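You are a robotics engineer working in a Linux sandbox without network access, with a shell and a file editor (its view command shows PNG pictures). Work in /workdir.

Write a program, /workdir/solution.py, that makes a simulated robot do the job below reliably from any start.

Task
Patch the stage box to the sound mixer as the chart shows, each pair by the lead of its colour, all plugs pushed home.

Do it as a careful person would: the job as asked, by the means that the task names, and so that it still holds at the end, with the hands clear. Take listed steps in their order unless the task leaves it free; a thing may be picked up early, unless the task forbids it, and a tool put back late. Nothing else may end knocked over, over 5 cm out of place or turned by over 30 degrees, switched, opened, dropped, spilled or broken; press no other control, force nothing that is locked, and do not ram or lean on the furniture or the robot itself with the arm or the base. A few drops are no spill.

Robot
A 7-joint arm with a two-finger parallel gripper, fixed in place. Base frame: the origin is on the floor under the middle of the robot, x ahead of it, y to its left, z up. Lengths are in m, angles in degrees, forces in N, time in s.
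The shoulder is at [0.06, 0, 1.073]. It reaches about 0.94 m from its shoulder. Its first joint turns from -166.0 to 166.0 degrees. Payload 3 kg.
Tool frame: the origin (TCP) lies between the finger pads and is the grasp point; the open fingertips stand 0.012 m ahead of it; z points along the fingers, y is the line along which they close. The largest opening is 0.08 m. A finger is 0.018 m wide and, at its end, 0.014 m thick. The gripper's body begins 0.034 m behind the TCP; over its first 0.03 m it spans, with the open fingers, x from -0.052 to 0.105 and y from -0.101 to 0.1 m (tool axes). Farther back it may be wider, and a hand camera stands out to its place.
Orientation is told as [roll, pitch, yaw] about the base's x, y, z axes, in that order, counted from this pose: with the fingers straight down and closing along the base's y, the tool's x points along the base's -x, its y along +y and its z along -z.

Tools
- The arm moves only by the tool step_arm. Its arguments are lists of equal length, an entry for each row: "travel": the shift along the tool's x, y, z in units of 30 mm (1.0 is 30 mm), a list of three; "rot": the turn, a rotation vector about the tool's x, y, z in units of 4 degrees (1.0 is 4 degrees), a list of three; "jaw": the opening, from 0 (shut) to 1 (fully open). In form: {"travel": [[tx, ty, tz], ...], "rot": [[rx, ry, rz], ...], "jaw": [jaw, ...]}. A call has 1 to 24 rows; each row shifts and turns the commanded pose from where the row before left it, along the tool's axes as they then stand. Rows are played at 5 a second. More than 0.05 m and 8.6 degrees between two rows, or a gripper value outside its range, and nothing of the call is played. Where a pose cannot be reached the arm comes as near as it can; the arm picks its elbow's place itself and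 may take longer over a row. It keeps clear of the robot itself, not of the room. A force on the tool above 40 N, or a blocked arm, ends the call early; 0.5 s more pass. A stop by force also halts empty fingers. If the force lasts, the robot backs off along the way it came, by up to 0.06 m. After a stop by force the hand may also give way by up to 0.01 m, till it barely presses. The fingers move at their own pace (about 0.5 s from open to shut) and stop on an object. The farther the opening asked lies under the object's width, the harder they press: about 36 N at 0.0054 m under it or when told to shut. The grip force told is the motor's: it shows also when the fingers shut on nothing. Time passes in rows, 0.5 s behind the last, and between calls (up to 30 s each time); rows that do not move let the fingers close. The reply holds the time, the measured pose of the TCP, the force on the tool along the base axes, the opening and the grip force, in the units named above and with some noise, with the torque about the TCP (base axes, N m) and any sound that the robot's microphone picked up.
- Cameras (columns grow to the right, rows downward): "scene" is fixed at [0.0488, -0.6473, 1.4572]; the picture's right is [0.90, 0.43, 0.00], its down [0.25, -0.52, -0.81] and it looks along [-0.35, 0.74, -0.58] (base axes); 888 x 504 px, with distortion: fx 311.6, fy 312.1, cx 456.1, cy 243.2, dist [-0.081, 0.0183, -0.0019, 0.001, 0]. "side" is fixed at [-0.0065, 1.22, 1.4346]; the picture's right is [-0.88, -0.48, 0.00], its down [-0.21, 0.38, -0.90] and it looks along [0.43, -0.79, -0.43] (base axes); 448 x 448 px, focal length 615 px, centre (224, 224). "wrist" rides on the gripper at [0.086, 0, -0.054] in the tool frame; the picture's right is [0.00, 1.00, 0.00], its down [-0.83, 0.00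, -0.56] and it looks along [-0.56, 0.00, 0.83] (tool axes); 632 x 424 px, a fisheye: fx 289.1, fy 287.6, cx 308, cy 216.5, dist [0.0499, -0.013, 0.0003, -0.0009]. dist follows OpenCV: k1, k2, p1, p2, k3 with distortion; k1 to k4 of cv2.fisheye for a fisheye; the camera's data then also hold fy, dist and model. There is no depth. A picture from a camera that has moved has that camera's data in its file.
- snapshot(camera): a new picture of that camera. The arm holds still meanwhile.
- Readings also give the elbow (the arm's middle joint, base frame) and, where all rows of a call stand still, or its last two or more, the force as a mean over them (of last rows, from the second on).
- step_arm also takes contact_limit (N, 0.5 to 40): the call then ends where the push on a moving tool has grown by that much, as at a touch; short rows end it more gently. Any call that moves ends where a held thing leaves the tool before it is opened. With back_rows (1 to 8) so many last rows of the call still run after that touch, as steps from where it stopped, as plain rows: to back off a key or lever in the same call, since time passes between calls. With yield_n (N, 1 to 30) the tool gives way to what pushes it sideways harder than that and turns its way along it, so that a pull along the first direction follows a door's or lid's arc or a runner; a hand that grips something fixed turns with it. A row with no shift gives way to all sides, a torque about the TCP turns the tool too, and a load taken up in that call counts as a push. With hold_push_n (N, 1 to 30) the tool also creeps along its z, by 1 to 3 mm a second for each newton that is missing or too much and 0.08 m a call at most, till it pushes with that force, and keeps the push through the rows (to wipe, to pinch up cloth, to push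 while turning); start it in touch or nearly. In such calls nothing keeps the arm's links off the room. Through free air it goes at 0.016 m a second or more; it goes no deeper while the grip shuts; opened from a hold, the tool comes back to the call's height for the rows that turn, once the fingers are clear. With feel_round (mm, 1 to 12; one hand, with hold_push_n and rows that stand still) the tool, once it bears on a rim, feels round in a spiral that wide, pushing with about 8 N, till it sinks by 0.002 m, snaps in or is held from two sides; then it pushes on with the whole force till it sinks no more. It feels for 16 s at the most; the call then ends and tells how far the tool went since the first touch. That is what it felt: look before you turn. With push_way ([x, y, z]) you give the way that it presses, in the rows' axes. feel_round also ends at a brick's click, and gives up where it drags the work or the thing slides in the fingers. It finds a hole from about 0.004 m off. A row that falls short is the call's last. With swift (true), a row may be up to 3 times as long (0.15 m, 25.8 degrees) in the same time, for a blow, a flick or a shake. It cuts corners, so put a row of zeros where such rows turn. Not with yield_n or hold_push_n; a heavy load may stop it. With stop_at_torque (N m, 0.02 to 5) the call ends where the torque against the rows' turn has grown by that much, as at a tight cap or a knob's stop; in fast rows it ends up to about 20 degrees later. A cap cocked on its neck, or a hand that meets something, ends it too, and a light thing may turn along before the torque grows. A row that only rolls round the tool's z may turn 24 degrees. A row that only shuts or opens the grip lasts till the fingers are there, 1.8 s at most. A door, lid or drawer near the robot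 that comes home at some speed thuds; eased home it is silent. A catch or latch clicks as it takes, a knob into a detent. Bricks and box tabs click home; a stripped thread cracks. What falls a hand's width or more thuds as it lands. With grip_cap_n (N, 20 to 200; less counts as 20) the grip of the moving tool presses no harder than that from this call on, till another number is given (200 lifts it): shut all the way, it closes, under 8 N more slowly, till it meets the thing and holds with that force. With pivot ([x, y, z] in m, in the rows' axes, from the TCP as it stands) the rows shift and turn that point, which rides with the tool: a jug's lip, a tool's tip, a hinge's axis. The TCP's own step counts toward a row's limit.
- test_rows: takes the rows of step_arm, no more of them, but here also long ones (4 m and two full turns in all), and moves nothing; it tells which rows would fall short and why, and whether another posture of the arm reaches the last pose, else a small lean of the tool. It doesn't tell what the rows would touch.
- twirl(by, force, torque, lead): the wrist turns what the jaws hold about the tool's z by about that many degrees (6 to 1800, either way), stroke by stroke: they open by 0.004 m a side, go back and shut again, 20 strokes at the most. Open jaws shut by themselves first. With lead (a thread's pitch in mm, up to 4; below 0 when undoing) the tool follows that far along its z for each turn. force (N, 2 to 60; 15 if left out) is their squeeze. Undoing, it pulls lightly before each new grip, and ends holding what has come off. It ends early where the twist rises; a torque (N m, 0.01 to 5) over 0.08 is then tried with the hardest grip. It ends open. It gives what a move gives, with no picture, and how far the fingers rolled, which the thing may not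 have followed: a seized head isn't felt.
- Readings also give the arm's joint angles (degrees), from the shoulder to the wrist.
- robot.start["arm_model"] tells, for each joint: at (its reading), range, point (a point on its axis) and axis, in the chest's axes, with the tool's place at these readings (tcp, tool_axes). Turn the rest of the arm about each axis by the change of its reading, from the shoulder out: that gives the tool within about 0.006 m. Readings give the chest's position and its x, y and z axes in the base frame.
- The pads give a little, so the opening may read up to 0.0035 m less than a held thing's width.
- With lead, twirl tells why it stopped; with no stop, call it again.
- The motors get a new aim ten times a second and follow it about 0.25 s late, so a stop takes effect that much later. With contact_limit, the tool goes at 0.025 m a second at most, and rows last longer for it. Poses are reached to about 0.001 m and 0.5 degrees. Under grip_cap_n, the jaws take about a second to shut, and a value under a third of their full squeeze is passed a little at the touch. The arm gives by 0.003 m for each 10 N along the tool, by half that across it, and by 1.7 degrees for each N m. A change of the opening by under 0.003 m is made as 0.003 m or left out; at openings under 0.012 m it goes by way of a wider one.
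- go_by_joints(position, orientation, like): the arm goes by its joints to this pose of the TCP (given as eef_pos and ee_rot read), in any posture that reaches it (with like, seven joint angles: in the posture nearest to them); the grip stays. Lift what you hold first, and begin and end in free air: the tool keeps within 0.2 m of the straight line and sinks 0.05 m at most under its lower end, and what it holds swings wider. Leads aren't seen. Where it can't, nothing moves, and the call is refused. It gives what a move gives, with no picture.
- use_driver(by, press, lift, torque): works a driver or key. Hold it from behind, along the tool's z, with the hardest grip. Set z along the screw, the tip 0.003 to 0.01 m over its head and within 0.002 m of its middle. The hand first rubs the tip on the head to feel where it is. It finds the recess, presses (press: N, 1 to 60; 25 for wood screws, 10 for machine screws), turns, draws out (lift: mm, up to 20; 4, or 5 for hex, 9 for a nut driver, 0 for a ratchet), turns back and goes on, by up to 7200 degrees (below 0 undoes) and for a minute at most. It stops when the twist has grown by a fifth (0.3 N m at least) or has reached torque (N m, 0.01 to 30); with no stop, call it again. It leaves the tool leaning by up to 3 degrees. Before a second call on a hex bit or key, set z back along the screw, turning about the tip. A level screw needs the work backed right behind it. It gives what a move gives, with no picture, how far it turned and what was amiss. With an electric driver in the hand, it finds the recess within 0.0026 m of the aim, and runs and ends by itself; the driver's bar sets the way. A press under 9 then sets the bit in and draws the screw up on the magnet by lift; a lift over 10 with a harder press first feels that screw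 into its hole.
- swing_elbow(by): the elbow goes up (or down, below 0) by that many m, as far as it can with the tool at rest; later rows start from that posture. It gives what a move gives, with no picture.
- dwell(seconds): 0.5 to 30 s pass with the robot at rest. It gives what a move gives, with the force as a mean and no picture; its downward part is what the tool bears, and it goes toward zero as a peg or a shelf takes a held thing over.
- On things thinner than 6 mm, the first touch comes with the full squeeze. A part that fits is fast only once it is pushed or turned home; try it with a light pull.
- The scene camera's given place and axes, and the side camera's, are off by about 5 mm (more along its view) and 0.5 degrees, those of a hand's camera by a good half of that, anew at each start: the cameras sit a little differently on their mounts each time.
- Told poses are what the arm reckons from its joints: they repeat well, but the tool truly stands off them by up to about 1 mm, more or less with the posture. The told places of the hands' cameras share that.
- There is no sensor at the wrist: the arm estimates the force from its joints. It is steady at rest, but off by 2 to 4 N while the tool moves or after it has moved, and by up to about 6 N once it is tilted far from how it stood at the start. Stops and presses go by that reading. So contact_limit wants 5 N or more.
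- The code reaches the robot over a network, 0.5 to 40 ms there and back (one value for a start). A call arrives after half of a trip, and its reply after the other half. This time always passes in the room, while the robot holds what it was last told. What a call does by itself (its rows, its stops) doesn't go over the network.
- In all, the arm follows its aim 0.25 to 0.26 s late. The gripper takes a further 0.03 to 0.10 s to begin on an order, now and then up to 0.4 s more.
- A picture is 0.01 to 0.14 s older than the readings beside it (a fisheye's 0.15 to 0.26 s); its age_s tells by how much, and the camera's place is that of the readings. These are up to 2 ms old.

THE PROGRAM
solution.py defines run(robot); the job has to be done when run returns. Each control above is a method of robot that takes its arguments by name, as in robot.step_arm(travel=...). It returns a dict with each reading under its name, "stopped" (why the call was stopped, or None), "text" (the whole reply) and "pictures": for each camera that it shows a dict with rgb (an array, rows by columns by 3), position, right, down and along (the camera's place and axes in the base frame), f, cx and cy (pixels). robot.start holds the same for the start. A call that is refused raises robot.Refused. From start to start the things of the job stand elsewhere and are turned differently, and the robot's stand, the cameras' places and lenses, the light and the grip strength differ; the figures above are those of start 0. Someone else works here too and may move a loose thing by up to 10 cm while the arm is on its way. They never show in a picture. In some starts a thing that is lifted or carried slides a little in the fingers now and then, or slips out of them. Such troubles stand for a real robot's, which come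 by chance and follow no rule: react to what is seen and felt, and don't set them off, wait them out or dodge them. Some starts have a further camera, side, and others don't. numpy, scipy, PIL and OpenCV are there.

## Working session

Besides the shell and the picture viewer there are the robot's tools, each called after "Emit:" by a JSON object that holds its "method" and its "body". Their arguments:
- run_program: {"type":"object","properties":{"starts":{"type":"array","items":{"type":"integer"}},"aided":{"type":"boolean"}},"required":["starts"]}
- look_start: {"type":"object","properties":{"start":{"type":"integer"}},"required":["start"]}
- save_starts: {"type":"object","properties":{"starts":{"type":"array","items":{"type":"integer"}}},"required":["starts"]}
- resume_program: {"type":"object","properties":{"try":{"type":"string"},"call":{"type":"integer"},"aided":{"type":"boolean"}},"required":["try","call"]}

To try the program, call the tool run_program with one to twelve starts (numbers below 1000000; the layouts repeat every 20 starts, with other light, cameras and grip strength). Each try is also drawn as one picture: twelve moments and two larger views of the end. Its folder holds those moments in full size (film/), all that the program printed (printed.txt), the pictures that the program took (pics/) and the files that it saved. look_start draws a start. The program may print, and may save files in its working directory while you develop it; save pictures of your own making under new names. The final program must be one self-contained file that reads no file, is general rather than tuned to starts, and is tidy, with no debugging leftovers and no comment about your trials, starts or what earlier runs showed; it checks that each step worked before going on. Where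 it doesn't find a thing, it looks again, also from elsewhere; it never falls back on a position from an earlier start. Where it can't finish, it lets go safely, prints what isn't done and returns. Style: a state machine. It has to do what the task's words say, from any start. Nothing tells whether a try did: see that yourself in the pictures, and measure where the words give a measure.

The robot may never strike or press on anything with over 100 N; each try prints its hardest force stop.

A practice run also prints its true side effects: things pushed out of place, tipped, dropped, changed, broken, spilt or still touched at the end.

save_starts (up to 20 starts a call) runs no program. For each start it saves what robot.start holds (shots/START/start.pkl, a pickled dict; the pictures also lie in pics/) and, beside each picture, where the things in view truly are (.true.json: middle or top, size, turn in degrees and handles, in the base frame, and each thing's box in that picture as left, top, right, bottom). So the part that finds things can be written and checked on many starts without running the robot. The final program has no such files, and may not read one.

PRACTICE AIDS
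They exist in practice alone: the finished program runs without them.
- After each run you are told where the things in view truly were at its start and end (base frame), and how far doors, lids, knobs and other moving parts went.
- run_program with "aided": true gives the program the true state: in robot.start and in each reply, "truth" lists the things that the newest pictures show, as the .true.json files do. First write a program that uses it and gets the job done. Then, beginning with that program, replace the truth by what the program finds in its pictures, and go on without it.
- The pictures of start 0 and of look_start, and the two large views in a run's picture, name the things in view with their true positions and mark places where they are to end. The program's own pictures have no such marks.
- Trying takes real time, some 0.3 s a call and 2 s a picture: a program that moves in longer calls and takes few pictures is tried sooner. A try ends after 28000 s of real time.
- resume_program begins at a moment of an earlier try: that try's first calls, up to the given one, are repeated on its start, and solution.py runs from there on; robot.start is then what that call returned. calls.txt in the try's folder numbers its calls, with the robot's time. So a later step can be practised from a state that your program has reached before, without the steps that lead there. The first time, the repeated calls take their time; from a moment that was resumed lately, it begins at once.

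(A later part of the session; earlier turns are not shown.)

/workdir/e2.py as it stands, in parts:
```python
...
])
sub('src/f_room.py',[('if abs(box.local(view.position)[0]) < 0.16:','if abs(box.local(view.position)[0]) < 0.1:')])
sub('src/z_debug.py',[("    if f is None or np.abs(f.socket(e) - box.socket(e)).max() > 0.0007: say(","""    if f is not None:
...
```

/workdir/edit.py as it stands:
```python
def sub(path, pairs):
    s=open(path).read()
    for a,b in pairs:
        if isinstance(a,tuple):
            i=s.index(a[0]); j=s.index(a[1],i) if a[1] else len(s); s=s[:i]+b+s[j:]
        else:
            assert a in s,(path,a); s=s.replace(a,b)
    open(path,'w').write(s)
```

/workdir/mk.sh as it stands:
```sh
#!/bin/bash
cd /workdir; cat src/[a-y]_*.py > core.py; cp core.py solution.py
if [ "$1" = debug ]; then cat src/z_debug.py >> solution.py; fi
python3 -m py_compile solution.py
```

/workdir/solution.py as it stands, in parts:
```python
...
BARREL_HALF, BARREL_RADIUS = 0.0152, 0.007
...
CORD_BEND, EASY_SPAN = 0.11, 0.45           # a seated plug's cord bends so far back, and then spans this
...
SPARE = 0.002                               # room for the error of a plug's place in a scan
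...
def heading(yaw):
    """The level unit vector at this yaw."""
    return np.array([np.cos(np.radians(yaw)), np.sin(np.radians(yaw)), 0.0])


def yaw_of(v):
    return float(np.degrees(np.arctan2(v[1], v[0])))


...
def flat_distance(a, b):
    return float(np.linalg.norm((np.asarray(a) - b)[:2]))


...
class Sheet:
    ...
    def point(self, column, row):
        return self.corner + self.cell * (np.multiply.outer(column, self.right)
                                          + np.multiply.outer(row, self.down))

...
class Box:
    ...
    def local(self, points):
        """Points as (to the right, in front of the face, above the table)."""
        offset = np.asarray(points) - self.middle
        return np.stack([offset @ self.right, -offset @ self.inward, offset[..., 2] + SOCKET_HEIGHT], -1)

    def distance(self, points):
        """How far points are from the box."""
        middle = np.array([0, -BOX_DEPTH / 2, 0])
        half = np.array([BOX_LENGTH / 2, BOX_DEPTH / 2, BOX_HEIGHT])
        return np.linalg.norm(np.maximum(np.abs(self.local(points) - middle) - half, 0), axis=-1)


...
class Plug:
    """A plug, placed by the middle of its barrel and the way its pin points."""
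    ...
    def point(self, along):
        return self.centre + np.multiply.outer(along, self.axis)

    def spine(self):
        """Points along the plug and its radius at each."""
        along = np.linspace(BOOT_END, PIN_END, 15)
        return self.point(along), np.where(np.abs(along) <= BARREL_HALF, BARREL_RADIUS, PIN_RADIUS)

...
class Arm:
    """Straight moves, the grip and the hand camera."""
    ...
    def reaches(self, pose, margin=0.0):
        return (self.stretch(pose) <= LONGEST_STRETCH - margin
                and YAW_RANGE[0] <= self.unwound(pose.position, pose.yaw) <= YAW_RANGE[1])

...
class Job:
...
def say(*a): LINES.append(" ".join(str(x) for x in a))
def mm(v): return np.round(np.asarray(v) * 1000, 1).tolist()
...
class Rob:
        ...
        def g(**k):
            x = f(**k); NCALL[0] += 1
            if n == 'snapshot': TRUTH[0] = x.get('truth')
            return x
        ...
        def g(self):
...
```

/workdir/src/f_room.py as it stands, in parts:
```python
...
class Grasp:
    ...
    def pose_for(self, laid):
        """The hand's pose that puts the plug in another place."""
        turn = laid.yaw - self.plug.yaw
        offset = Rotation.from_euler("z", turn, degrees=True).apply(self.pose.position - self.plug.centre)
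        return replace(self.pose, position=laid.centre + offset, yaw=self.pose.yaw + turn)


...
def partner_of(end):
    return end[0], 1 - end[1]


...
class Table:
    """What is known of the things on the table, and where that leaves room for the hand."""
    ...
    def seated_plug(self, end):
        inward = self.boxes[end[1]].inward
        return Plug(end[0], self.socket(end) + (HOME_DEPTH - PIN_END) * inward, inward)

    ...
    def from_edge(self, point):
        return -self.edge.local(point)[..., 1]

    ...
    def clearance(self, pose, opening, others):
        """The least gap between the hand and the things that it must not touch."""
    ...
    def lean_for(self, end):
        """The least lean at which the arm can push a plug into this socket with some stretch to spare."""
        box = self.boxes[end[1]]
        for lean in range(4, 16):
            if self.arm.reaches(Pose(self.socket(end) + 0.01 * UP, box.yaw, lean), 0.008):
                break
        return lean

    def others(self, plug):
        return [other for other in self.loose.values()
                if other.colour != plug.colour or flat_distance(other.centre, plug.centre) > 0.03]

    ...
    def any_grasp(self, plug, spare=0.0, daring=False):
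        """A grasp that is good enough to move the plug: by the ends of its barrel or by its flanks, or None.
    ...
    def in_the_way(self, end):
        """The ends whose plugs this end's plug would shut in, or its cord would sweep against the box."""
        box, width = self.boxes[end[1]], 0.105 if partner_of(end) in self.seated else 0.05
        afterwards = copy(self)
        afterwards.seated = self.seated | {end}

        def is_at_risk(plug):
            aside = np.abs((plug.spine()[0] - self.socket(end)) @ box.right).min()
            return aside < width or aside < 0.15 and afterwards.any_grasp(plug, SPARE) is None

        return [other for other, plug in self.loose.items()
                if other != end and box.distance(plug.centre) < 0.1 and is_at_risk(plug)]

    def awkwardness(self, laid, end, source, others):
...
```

```bash
cd /workdir; cat > e8.py <<'E'
from edit import sub
sub('src/f_room.py',[('for lean in range(4, 16):','for lean in range(4, 21):'),
('''        """The ends whose plugs this end's plug would shut in, or its cord would sweep against the box."""
''','''        """The ends whose plugs this end's plug would shut in, or its cord would sweep against the box.

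        The lead's other plug is among them if it lies too near a box, as it can only be tugged out by this one.
        """
'''),
('''        return [other for other, plug in self.loose.items()
                if other != end and box.distance(plug.centre) < 0.1 and is_at_risk(plug)]
''','''        def is_hemmed_in(plug):
            return min(each.distance(plug.centre) for each in self.boxes) < 0.05 and self.any_grasp(plug, SPARE) is None

        return [other for other, plug in self.loose.items()
                if other != end and box.distance(plug.centre) < 0.1 and is_at_risk(plug)
                or other == partner_of(end) and is_hemmed_in(plug)]
''')])
E
PYTHONPATH=. python3 e8.py; cat > stress.py <<'E'

# ---------------- stress mode (dev only) ----------------
class Rnd: name = 'RANDOM'
_choose = Job.choose; _fp = Table.free_place; ST = dict(rng=None, n=0, scans=0, place=None, hook=0)
def choose(self):
    T = self.table
    if ST['rng'] is None: ST['rng'] = np.random.default_rng(int(abs(self.arm.mount_error[0]) * 1e9) % 100000); ST['at'] = sorted(ST['rng'].integers(4, 16, 2))
    rng = ST['rng']; ST['scans'] += 1
    if ST['n'] < 3 or (ST['n'] < 5 and ST['scans'] > ST['at'][ST['n'] - 3]):
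        ST['n'] += 1
        for _ in range(200):
            ends = list(T.loose)
            if not ends: break
            end = ends[rng.integers(len(ends))]; p = T.loose[end]; g = T.any_grasp(p, SPARE)
            if g is None: continue
            c = p.centre + heading(rng.uniform(0, 360)) * rng.uniform(0.04, 0.1); c[2] = T.height + BARREL_RADIUS
            o = partner_of(end); src = T.seated_plug(o).point(-CORD_BEND) if o in T.seated else T.loose[o].centre if o in T.loose else None
            if src is None or flat_distance(c, src) > (0.45 if o in T.seated else 0.59) or T.from_edge(c) < 0.025: continue
            laid = Plug(p.colour, c, heading(yaw_of(c - src) + rng.uniform(-25, 25))); pose = g.pose_for(laid)
            if min(b.distance(laid.spine()[0]).min() for b in T.boxes) < 0.01 or abs(T.front.local(c)[0]) > 0.43: continue
            if not self.arm.reaches(pose) or T.clearance(pose, g.opening, T.others(p)) < 0.002: continue
            self.end, self.grasp, self.purpose, self.daring = end, g, Rnd, False; ST['place'] = laid
            self.tries['moves', end] -= 1; say('  STRESS', end, mm(T.front.local(p.centre)[:2]), mm(T.front.local(c)[:2]))
            return self.move_aside
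    return _choose(self)
Job.choose = choose
Table.free_place = lambda self, end, g, d: g.pose_for(ST['place']) if d is Rnd else _fp(self, end, g, d)
_pulled = Arm.is_pulled
def is_pulled(self):
    ST['hook'] += 1
    return ST['hook'] == 30 or _pulled(self)
Arm.is_pulled = is_pulled
E
./mk.sh debug; cat stress.py >> solution.py; python3 -m py_compile solution.py
```

```text
(no output)
```

Emit:
{"method": "run_program", "body": {"starts": [212,202,204,214,215,216], "aided": true}}

```text
start 212: the program ran to its end; ended at 1159 s after 835 calls; force stops 0; side effects: none; picture: runs/035_start212/film.png
truly, at the start (base frame, m): red lead middle [0.506, 0.218, 0.743]; red plug middle [0.501, 0.508, 0.747], turned -179.0 degrees; red plug middle [0.513, -0.072, 0.747], turned 2.0 degrees; yellow lead middle [0.428, 0.119, 0.743]; yellow plug middle [0.436, 0.409, 0.747], turned 177.0 degrees; yellow plug middle [0.421, -0.171, 0.747], turned 1.0 degrees; green lead middle [0.6, 0.258, 0.743]; green plug middle [0.623, 0.548, 0.747], turned 175.0 degrees; green plug middle [0.579, -0.031, 0.747], turned -4.0 degrees; blue lead middle [0.489, 0.13, 0.743]; blue plug middle [0.489, 0.42, 0.747], turned 10.0 degrees; blue plug middle [0.489, -0.16, 0.747], turned 178.0 degrees; white lead middle [0.565, 0.058, 0.743]; white plug middle [0.558, 0.348, 0.747], turned 10.0 degrees; white plug middle [0.572, -0.232, 0.747], turned 14.0 degrees; orange lead middle [0.458, 0.229, 0.743]
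truly, at the end (base frame, m): red lead middle [0.507, 0.261, 0.758]; red plug middle [0.625, 0.421, 0.78], turned -87.0 degrees; red plug middle [0.647, 0.076, 0.78], turned 84.0 degrees; yellow lead middle [0.496, 0.256, 0.758]; yellow plug middle [0.625, 0.381, 0.78], turned -88.0 degrees; yellow plug middle [0.654, 0.116, 0.78], turned 156.0 degrees; green lead middle [0.513, 0.184, 0.756]; green plug middle [0.625, 0.341, 0.78], turned -86.0 degrees; green plug middle [0.634, -0.003, 0.78], turned 83.0 degrees; blue lead middle [0.494, 0.133, 0.757]; blue plug middle [0.625, 0.301, 0.78], turned -64.0 degrees; blue plug middle [0.627, -0.042, 0.78], turned -101.0 degrees; white lead middle [0.527, 0.11, 0.754]; white plug middle [0.625, 0.261, 0.78], turned 28.0 degrees; white plug middle [0.641, 0.037, 0.78], turned -99.0 degrees; orange lead middle [0.483, 0.082, 0.758]
All leads are plugged in as the chart shows.
rab0 ray1 rao1 dry0 may1 dro1 ray0 mao0 o0 rag0 uny1 y1 r1 maw0 w0 b0 mag1 w1 g1 g0 may0 y0 b1 o1 pro1 r0 | pics 137 calls 835 cpu 57 track min 0.88 margin 0.35

start 202: the program ran to its end; ended at 1172 s after 820 calls; force stops 0; side effects: none; picture: runs/035_start202/film.png
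truly, at the start (base frame, m): red lead middle [0.372, 0.528, 0.743]; red plug middle [0.174, 0.74, 0.747], turned -137.0 degrees; red plug middle [0.571, 0.318, 0.747], turned 44.0 degrees; yellow lead middle [0.401, 0.326, 0.744]; yellow plug middle [0.211, 0.542, 0.747], turned -125.0 degrees; yellow plug middle [0.607, 0.13, 0.747], turned 58.0 degrees; green lead middle [0.485, 0.492, 0.743]; green plug middle [0.28, 0.697, 0.747], turned -135.0 degrees; green plug middle [0.692, 0.289, 0.747], turned 46.0 degrees; blue lead middle [0.468, 0.336, 0.743]; blue plug middle [0.271, 0.549, 0.747], turned 51.0 degrees; blue plug middle [0.666, 0.124, 0.747], turned -139.0 degrees; white lead middle [0.549, 0.391, 0.743]; white plug middle [0.336, 0.587, 0.747], turned 56.0 degrees; white plug middle [0.763, 0.195, 0.747], turned 60.0 degrees; orange lead middle [0.331, 0.419, 0.743]
truly, at the end (base frame, m): red lead middle [0.353, 0.487, 0.758]; red plug middle [0.32, 0.686, 0.78], turned -44.0 degrees; red plug middle [0.575, 0.458, 0.78], turned -47.0 degrees; yellow lead middle [0.346, 0.473, 0.759]; yellow plug middle [0.349, 0.659, 0.78], turned 131.0 degrees; yellow plug middle [0.547, 0.486, 0.78], turned 137.0 degrees; green lead middle [0.42, 0.424, 0.755]; green plug middle [0.378, 0.631, 0.78], turned -42.0 degrees; green plug middle [0.632, 0.401, 0.78], turned -46.0 degrees; blue lead middle [0.444, 0.394, 0.757]; blue plug middle [0.407, 0.603, 0.78], turned 122.0 degrees; blue plug middle [0.66, 0.373, 0.78], turned -47.0 degrees; white lead middle [0.45, 0.378, 0.756]; white plug middle [0.436, 0.575, 0.78], turned -39.0 degrees; white plug middle [0.604, 0.429, 0.78], turned -46.0 degrees; orange lead middle [0.479, 0.345, 0.76]
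All leads are plugged in as the chart shows.
rar1 rao0 ray0 dry0 rab1 y1 dro1 puo1 dro1 o0 r1 unw0 maw0 w0 b0 w1 ray0 mag0 pug0 mag1 pug1 mag0 g0 mag1 g1 b1 y0 o1 r0 | pics 134 calls 820 cpu 59 track min 0.89 margin 0.36

start 204: the program ran to its end; ended at 1281 s after 882 calls; force stops 0; side effects: none; picture: runs/035_start204/film.png
truly, at the start (base frame, m): red lead middle [0.346, 0.512, 0.743]; red plug middle [0.137, 0.712, 0.747], turned -134.0 degrees; red plug middle [0.557, 0.312, 0.747], turned 47.0 degrees; yellow lead middle [0.43, 0.303, 0.743]; yellow plug middle [0.225, 0.509, 0.747], turned -137.0 degrees; yellow plug middle [0.635, 0.099, 0.747], turned 47.0 degrees; green lead middle [0.399, 0.579, 0.743]; green plug middle [0.23, 0.808, 0.747], turned 26.0 degrees; green plug middle [0.594, 0.365, 0.747], turned -143.0 degrees; blue lead middle [0.427, 0.417, 0.743]; blue plug middle [0.218, 0.618, 0.747], turned 55.0 degrees; blue plug middle [0.636, 0.216, 0.747], turned -136.0 degrees; white lead middle [0.484, 0.472, 0.743]; white plug middle [0.257, 0.652, 0.747], turned 59.0 degrees; white plug middle [0.711, 0.292, 0.747], turned -139.0 degrees; orange lead middle [0.273, 0.504, 0.743]
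truly, at the end (base frame, m): red lead middle [0.321, 0.516, 0.757]; red plug middle [0.291, 0.737, 0.78], turned -49.0 degrees; red plug middle [0.523, 0.478, 0.78], turned 135.0 degrees; yellow lead middle [0.294, 0.52, 0.757]; yellow plug middle [0.317, 0.707, 0.78], turned -48.0 degrees; yellow plug middle [0.495, 0.507, 0.78], turned -49.0 degrees; green lead middle [0.36, 0.481, 0.763]; green plug middle [0.343, 0.677, 0.78], turned 132.0 degrees; green plug middle [0.578, 0.42, 0.78], turned 132.0 degrees; blue lead middle [0.395, 0.429, 0.759]; blue plug middle [0.37, 0.646, 0.78], turned -25.0 degrees; blue plug middle [0.605, 0.391, 0.78], turned -49.0 degrees; white lead middle [0.404, 0.417, 0.761]; white plug middle [0.396, 0.616, 0.78], turned -48.0 degrees; white plug middle [0.55, 0.449, 0.78], turned -47.0 degrees; orange lead middle [0.424, 0.382, 0.759]
All leads are plugged in as the chart shows.
ray0 rao1 rao0 dry0 may1 y1 dro1 o0 rar0 unr0 rag1 mar1 r1 maw0 w0 b0! b0 maw1 puw1 maw1 w1 g1! mag1 g1 mag0 g0 b1 mar0 y0 o1 r0 | pics 149 calls 882 cpu 66 track min 0.89 margin 0.37

start 214: the program ran to its end; ended at 1203 s after 839 calls; force stops 0; side effects: none; picture: runs/035_start214/film.png
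truly, at the start (base frame, m): red lead middle [0.321, 0.435, 0.744]; red plug middle [0.112, 0.63, 0.747], turned -140.0 degrees; red plug middle [0.573, 0.303, 0.747], turned -11.0 degrees; yellow lead middle [0.265, 0.326, 0.743]; yellow plug middle [0.062, 0.533, 0.747], turned -137.0 degrees; yellow plug middle [0.47, 0.121, 0.747], turned 47.0 degrees; green lead middle [0.376, 0.466, 0.743]; green plug middle [0.168, 0.668, 0.747], turned -134.0 degrees; green plug middle [0.586, 0.266, 0.747], turned 48.0 degrees; blue lead middle [0.401, 0.315, 0.743]; blue plug middle [0.197, 0.52, 0.747], turned 49.0 degrees; blue plug middle [0.615, 0.118, 0.747], turned -136.0 degrees; white lead middle [0.423, 0.356, 0.743]; white plug middle [0.207, 0.549, 0.747], turned 52.0 degrees; white plug middle [0.638, 0.161, 0.747], turned -139.0 degrees; orange lead middle [0.311, 0.356, 0.743]
truly, at the end (base frame, m): red lead middle [0.272, 0.451, 0.758]; red plug middle [0.25, 0.654, 0.78], turned 137.0 degrees; red plug middle [0.488, 0.415, 0.78], turned 135.0 degrees; yellow lead middle [0.269, 0.431, 0.76]; yellow plug middle [0.278, 0.627, 0.78], turned -42.0 degrees; yellow plug middle [0.459, 0.443, 0.78], turned -48.0 degrees; green lead middle [0.33, 0.394, 0.759]; green plug middle [0.307, 0.599, 0.78], turned 127.0 degrees; green plug middle [0.544, 0.358, 0.78], turned 136.0 degrees; blue lead middle [0.368, 0.352, 0.76]; blue plug middle [0.336, 0.571, 0.78], turned 61.0 degrees; blue plug middle [0.572, 0.33, 0.78], turned -47.0 degrees; white lead middle [0.367, 0.344, 0.756]; white plug middle [0.364, 0.543, 0.78], turned 118.0 degrees; white plug middle [0.516, 0.387, 0.78], turned -47.0 degrees; orange lead middle [0.397, 0.31, 0.758]
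All leads are plugged in as the chart shows.
rag1 ray1 raw0 dry0 tur0 y1 dro1 mao0 rao1 o0 unw0 maw0 rar0 w0 mar1 r1 b0 mag1 w1 g1 mag0 g0 y0 b1 o1 r0 prr0 | pics 140 calls 839 cpu 60 track min 0.89 margin 0.39

start 215: the program ran to its end; ended at 2020 s after 1418 calls; force stops 0; side effects: pb yellow a on the floor; pb yellow b on the floor; picture: runs/035_start215/film.png
truly, at the start (base frame, m): red lead middle [0.383, 0.578, 0.744]; red plug middle [0.211, 0.811, 0.747], turned -144.0 degrees; red plug middle [0.589, 0.376, 0.747], turned 52.0 degrees; yellow lead middle [0.415, 0.315, 0.743]; yellow plug middle [0.215, 0.526, 0.747], turned -138.0 degrees; yellow plug middle [0.615, 0.105, 0.747], turned 46.0 degrees; green lead middle [0.381, 0.586, 0.743]; green plug middle [0.166, 0.78, 0.747], turned -133.0 degrees; green plug middle [0.61, 0.411, 0.747], turned 58.0 degrees; blue lead middle [0.411, 0.428, 0.743]; blue plug middle [0.198, 0.625, 0.747], turned 78.0 degrees; blue plug middle [0.594, 0.205, 0.747], turned -154.0 degrees; white lead middle [0.506, 0.387, 0.743]; white plug middle [0.321, 0.61, 0.747], turned -140.0 degrees; white plug middle [0.693, 0.167, 0.747], turned 37.0 degrees; orange lead middle [0.333, 0.435, 0.743]
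truly, at the end (base frame, m): red lead middle [0.336, 0.521, 0.756]; red plug middle [0.295, 0.719, 0.78], turned -174.0 degrees; red plug middle [0.564, 0.49, 0.78], turned 129.0 degrees; yellow lead middle [0.127, 0.508, 0.004]; yellow plug middle [0.049, 0.355, 0.011], turned 53.0 degrees; yellow plug middle [0.27, 0.374, 0.007], turned 3.0 degrees; green lead middle [0.402, 0.453, 0.758]; green plug middle [0.353, 0.664, 0.78], turned 125.0 degrees; green plug middle [0.612, 0.426, 0.78], turned -53.0 degrees; blue lead middle [0.413, 0.433, 0.759]; blue plug middle [0.383, 0.637, 0.78], turned -37.0 degrees; blue plug middle [0.636, 0.394, 0.78], turned -53.0 degrees; white lead middle [0.44, 0.421, 0.755]; white plug middle [0.412, 0.61, 0.78], turned 132.0 degrees; white plug middle [0.588, 0.458, 0.78], turned -52.0 degrees; orange lead middle [0.447, 0.38, 0.758]
Not done: the yellow lead is not home in the stage box.
Not done: the yellow lead is not home in the mixer.
rag0 ray1 rar0 dro1 o0! o0! mao0 dry0 uny0 o0 maw0 w0 drb1 b0 g0 rab1 rao1 mar1 r1! r1! mar1 r1 mag1 maw1 w1 mab1 g1 b1 o1 r0 | pics 333 calls 1418 cpu 167 track min 0.82 margin 0.34

start 216: the program ran to its end; ended at 1093 s after 771 calls; force stops 0; side effects: none; picture: runs/035_start216/film.png
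truly, at the start (base frame, m): red lead middle [0.279, 0.461, 0.743]; red plug middle [0.078, 0.67, 0.747], turned -136.0 degrees; red plug middle [0.481, 0.253, 0.747], turned 45.0 degrees; yellow lead middle [0.285, 0.312, 0.743]; yellow plug middle [0.074, 0.51, 0.747], turned -135.0 degrees; yellow plug middle [0.497, 0.114, 0.747], turned 49.0 degrees; green lead middle [0.319, 0.508, 0.743]; green plug middle [0.115, 0.713, 0.747], turned -135.0 degrees; green plug middle [0.526, 0.304, 0.747], turned 46.0 degrees; blue lead middle [0.334, 0.378, 0.743]; blue plug middle [0.126, 0.581, 0.747], turned 54.0 degrees; blue plug middle [0.541, 0.176, 0.747], turned -136.0 degrees; white lead middle [0.428, 0.349, 0.743]; white plug middle [0.227, 0.559, 0.747], turned 52.0 degrees; white plug middle [0.628, 0.14, 0.747], turned 56.0 degrees; orange lead middle [0.248, 0.408, 0.743]
truly, at the end (base frame, m): red lead middle [0.272, 0.439, 0.759]; red plug middle [0.223, 0.649, 0.78], turned 139.0 degrees; red plug middle [0.487, 0.427, 0.78], turned 138.0 degrees; yellow lead middle [0.261, 0.431, 0.759]; yellow plug middle [0.253, 0.623, 0.78], turned 137.0 degrees; yellow plug middle [0.458, 0.454, 0.78], turned 154.0 degrees; green lead middle [0.328, 0.402, 0.754]; green plug middle [0.283, 0.596, 0.78], turned 122.0 degrees; green plug middle [0.547, 0.373, 0.78], turned -43.0 degrees; blue lead middle [0.362, 0.359, 0.758]; blue plug middle [0.313, 0.57, 0.78], turned 138.0 degrees; blue plug middle [0.576, 0.346, 0.78], turned 140.0 degrees; white lead middle [0.365, 0.361, 0.764]; white plug middle [0.342, 0.544, 0.78], turned -42.0 degrees; white plug middle [0.517, 0.4, 0.78], turned -42.0 degrees; orange lead middle [0.402, 0.318, 0.755]
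All leads are plugged in as the chart shows.
raw0 rab0 rar0 dry0 y1 dro1 o0! o0! rag0 mao0 uno0 o0 w0 r1 raw1 b0 mag1 w1 g0 g1 y0 b1 o1 r0 | pics 126 calls 771 cpu 52 track min 0.91 margin 0.39
```

```bash
cd /workdir; ls src; wc -l src/*.py; cat mk.sh
```

```text
a_head.py
b_boxes.py
c_chart.py
d_plugs.py
e_arm.py
f_room.py
g_job.py
z_debug.py
  316 src/a_head.py
  222 src/b_boxes.py
  105 src/c_chart.py
  205 src/d_plugs.py
  137 src/e_arm.py
  267 src/f_room.py
  553 src/g_job.py
  112 src/z_debug.py
 1917 total
#!/bin/bash
cd /workdir; cat src/[a-y]_*.py > core.py; cp core.py solution.py
if [ "$1" = debug ]; then cat src/z_debug.py >> solution.py; fi
python3 -m py_compile solution.py
```

```bash
cd /workdir; cat runs/035_start215/trace.txt | cut -c1-220 | head -150; cat runs/035_start215/printed.txt | tail -20
```

```text
look_round None call0 t0
  pic 1
  pic 2
survey_boxes None call4 t4
  pic 3
  pic 4
  untwist [-21.0, 24.2, 59.3, 117.0, -16.4, 34.2, -23.9] [30.3, 13.0, 5.5, 116.9, 17.1, 34.5, -46.1] 2.3 None
  pic 5
  pic 6
  pic 7
  pic 8
  pic 9
  untwist [115.0, 29.2, -48.9, 104.8, 7.1, 44.0, 52.3] [83.5, 21.1, -13.3, 104.3, -16.6, 45.3, 66.9] 1.7 None
  pic 10
  pic 11
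  pic 12
   [Box(middle=array([0.3702, 0.6543, 0.7808]), yaw=np.float64(47.27383114904433)), Box(middle=array([0.6025, 0.4459, 0.7808]), yaw=np.float64(36.62466135175171))] [-1.0, 1.4, 0.1] [-0.1057  0.2578 -0.0265]
study_chart None call48 t50
  pic 13
   {('red', 0): 0, ('red', 1): 1, ('yellow', 0): 1, ('yellow', 1): 0, ('green', 0): 2, ('green', 1): 3, ('blue', 0): 3, ('blue', 1): 4, ('white', 0): 4, ('white', 1): 2, ('orange', 0): 5, ('orange', 1): 5}
scan  call51 t55
  pic 14
  pic 15
   edge 251.4 45.106017235381216
   r1:0.99(181,61,-88) r0:0.83(-373,-8,74) o1:1.00(241,205,-91) o0:0.99(-318,169,86) y0:1.00(-177,199,85) y1:0.94(383,243,-92) g0:0.94(-385,43,87) g1:0.92(174,22,-83) b0:1.00(-257,136,92) b1:1.00(301,181,-106) w1:0.95(40
choose  call57 t64
  STRESS ('green', 0) [-384.6, 42.7] [-318.2, 73.9]
move_aside ('green', 0) call57 t64
  pic 16
  fit green d[-0.3, 0.0, -0.0] yaw-3.7 slope-0.0 z0.7478 s0.88
  fit green d[-0.4, 0.1, 0.1] yaw-5.1 slope-2.1 z0.7478 s0.88
  descend True miss[0.1, 0.3, 0.2] F[-0.5, 1.3, 1.5]
  call64 t76 {'grip_cap_n': 20} F[-0.7, 1.3, 1.1] op0.0292 rot[0.0, 0.2, 47.4] heard=None stop=None 
let_go ('green', 0) call69 t85
scan  call71 t89
  pic 17
  pic 18
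   r1:0.99(182,61,-86) r0:0.68(-375,-8,75) o1:1.00(242,205,-92) o0:0.99(-318,168,88) y0:1.00(-177,199,84) y1:0.95(383,243,-92) g0:0.96(-323,70,93) g1:0.92(230,27,-91) b0:1.00(-257,136,92) b1:0.99(301,180,-106) w0:0.98(-1
choose  call78 t99
  STRESS ('yellow', 1) [383.0, 243.4] [410.1, 201.9]
move_aside ('yellow', 1) call78 t99
  pic 19
  fit yellow d[1.5, 0.1, 0.0] yaw5.1 slope0.0 z0.7478 s0.95
  fit yellow d[1.5, 0.1, -0.0] yaw5.1 slope0.0 z0.7477 s0.95
  descend True miss[-0.4, 0.0, 0.1] F[0.8, 1.8, 0.8]
  call85 t110 {'grip_cap_n': 20} F[0.5, 1.1, 0.0] op0.0292 rot[0.0, -0.3, 43.2] heard=None stop=None 
let_go ('yellow', 1) call90 t118
scan  call92 t121
  pic 20
  track [[0.2, -0.8], [0.2, -0.4]]
  pic 21
   r1:0.97(181,61,-86) r0:0.78(-373,-8,74) o1:1.00(243,205,-92) o0:0.99(-318,170,86) y0:1.00(-147,195,86) y1:0.93(412,195,-96) g0:0.97(-323,70,97) g1:0.88(230,27,-91) b0:1.00(-255,136,92) b1:0.95(301,180,-105) w0:0.99(-1
choose  call99 t132
  STRESS ('red', 0) [-373.3, -8.5] [-347.8, 38.2]
move_aside ('red', 0) call99 t132
  pic 22
  fit red d[0.0, -0.1, -0.0] yaw-0.4 slope-0.0 z0.7478 s0.98
  fit red d[0.1, 0.4, 0.5] yaw-1.2 slope-1.0 z0.7483 s0.98
  descend True miss[-0.5, 0.2, -0.1] F[0.7, 1.4, 2.4]
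  call106 t143 {'grip_cap_n': 20} F[0.7, 1.4, 2.5] op0.0292 rot[0.0, -17.9, 34.4] heard=None stop=None 
let_go ('red', 0) call111 t150
scan  call113 t154
  pic 23
  pic 24
   r1:0.99(210,63,-87) r0:0.94(-350,37,83) o1:1.00(242,204,-94) o0:0.99(-318,168,88) y0:1.00(-149,195,86) y1:0.92(412,195,-94) g0:0.97(-323,72,96) g1:0.91(230,28,-90) b0:1.00(-258,136,92) b1:0.95(302,180,-104) w1:0.93(40
choose  call120 t164
move_aside ('orange', 1) call120 t164
  pic 25
  fit orange d[-1.8, 0.3, 0.0] yaw-2.8 slope-0.0 z0.7478 s0.94
  fit orange d[-1.8, 0.2, 0.1] yaw-2.8 slope-0.3 z0.7479 s0.95
  place ('orange', 1) DRAW_OUT grasp op0.044 yaw-4 lean-0 roll0 room17.8 -> ([371.6, 230.8], -5) 0.3s
  descend True miss[-0.4, 0.6, -0.3] F[2.3, 0.3, 0.6]
  call127 t175 {'grip_cap_n': 20} F[2.0, 0.1, 0.4] op0.0292 rot[-0.1, 0.3, 44.3] heard=None stop=None 
let_go ('orange', 1) call132 t186
scan  call134 t190
  pic 26
  pic 27
   r1:1.00(210,63,-86) r0:0.95(-350,38,84) o0:1.00(-187,180,83) o1:0.95(372,228,-95) y0:1.00(-148,193,89) y1:0.93(411,193,-93) g0:0.97(-323,72,93) g1:0.90(230,28,-91) b0:1.00(-256,136,92) b1:0.94(301,179,-104) w0:0.94(-1
choose  call141 t200
pick_up ('orange', 0) call141 t200
  pic 28
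  fit orange d[-2.3, -1.0, -0.0] yaw-2.0 slope-0.0 z0.7478 s0.94
  fit orange d[-2.6, -1.0, 0.8] yaw-1.9 slope-1.5 z0.7486 s0.95
  descend True miss[0.3, 0.1, 0.7] F[1.1, 1.3, 0.8]
  call147 t215 {'grip_cap_n': 200} F[1.1, 1.3, 0.4] op0.0187 rot[-0.2, -4.4, 132.1] heard=None stop=None 
let_go ('orange', 0) call147 t215
scan  call149 t218
  pic 29
  pic 30
   r1:0.99(210,62,-85) r0:0.95(-350,38,83) o0:1.00(-187,183,85) o1:0.96(372,229,-94) y0:1.00(-149,195,90) y1:0.93(412,193,-93) g0:0.97(-324,72,94) g1:0.92(231,28,-91) b0:0.99(-255,136,91) b1:0.94(300,179,-104) w1:0.93(40
choose  call156 t230
pick_up ('orange', 0) call156 t230
  pic 31
  fit orange d[-2.0, -0.3, -0.0] yaw-3.5 slope-0.0 z0.7478 s0.96
  fit orange d[-1.5, -0.4, 0.3] yaw-3.5 slope-1.6 z0.7480 s0.96
  descend True miss[-0.1, 0.7, -0.4] F[0.9, 1.2, 1.8]
  call162 t245 {'grip_cap_n': 200} F[0.8, 1.3, 1.4] op0.0187 rot[0.0, -4.0, 132.4] heard=None stop=None 
let_go ('orange', 0) call162 t245
scan  call164 t249
  pic 32
  pic 33
   r1:1.00(210,63,-85) r0:0.94(-349,37,85) o0:1.00(-187,186,84) o1:0.95(372,229,-94) y0:1.00(-150,198,88) y1:0.93(411,192,-93) g1:0.91(231,28,-91) g0:0.89(-324,73,96) b0:1.00(-257,136,92) b1:0.94(300,179,-104) w1:0.93(40
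choose  call171 t260
move_aside ('orange', 0) call171 t260
  pic 34
  fit orange d[0.6, 0.2, -0.0] yaw-2.5 slope-0.0 z0.7478 s0.95
  fit orange d[0.5, 0.6, 0.4] yaw-4.4 slope-2.4 z0.7482 s0.94
  place ('orange', 0) MAKE_ROOM grasp op0.044 yaw0 lean-0 roll0 room0.5 -> ([-155.1, 155.2], -5) 0.2s
  descend True miss[0.5, 0.1, -0.3] F[1.3, 0.7, 0.5]
  call178 t272 {'grip_cap_n': 20} F[1.1, 0.3, -0.3] op0.0292 rot[-0.1, 0.0, 48.6] heard=None stop=None 
let_go ('orange', 0) call183 t279
scan  call185 t283
  pic 35
  pic 36
   r1:1.00(211,63,-87) r0:0.95(-350,37,86) o0:1.00(-157,158,82) o1:0.93(394,230,-93) y0:1.00(-149,196,86) y1:0.94(411,192,-93) g0:0.96(-324,71,93) g1:0.92(231,28,-90) b0:1.00(-257,136,92) b1:0.94(301,180,-104) w0:0.94(-1
choose  call192 t293
move_aside ('yellow', 0) call192 t293
  pic 37
  fit yellow d[0.6, 0.5, -0.0] yaw-1.1 slope-0.0 z0.7478 s0.95
  fit yellow d[0.6, -0.4, -1.1] yaw-2.9 slope-2.3 z0.7466 s0.95
  place ('yellow', 0) DRAW_OUT grasp op0.044 yaw-2 lean-0 roll0 room25.5 -> ([-411.8, 179.8], -2) 0.3s
  descend True miss[0.0, 0.5, -0.9] F[0.9, 1.6, 1.9]
  call199 t305 {'grip_cap_n': 20} F[0.9, 1.0, 1.1] op0.0292 rot[0.0, -0.2, 46.1] heard=None stop=None 
let_go ('yellow', 0) call204 t321
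  call205 t322 {} F[-0.8, 1.5, 2.1] op0.0441 rot[0.2, 0.2, 45.9] heard=thud, thud stop=None 
scan  call206 t325
  pic 38
  pic 39
  pic 40
  pic 41
  pic 42
  pic 43
  pic 44
  pic 45
unhook ('yellow', 0) call232 t362
scan  call237 t378
  pic 46
  pic 47
  track [[0.3, -0.8], [0.3, -0.4]]
  pic 48
  pic 49
  pic 50
  pic 51
  pic 52
  track [[0.4, 0.4], [0.4, 0.8]]
  pic 53
  pic 54
   r1:1.00(210,63,-85) r0:0.99(-350,39,89) o1:1.00(393,229,-94) o0:1.00(-157,159,82) g0:0.96(-322,72,95) g1:0.91(230,30,-94) b0:1.00(-273,151,102) b1:1.00(157,217,160) w0:0.97(-154,68,84) w1:0.94(400,143,-99)
choose  call265 t419
pick_up ('orange', 0) call265 t419
Not done: the yellow lead is not home in the stage box.
Not done: the yellow lead is not home in the mixer.
rag0 ray1 rar0 dro1 o0! o0! mao0 dry0 uny0 o0 maw0 w0 drb1 b0 g0 rab1 rao1 mar1 r1! r1! mar1 r1 mag1 maw1 w1 mab1 g1 b1 o1 r0 | pics 333 calls 1418 cpu 167 track min 0.82 margin 0.34
```

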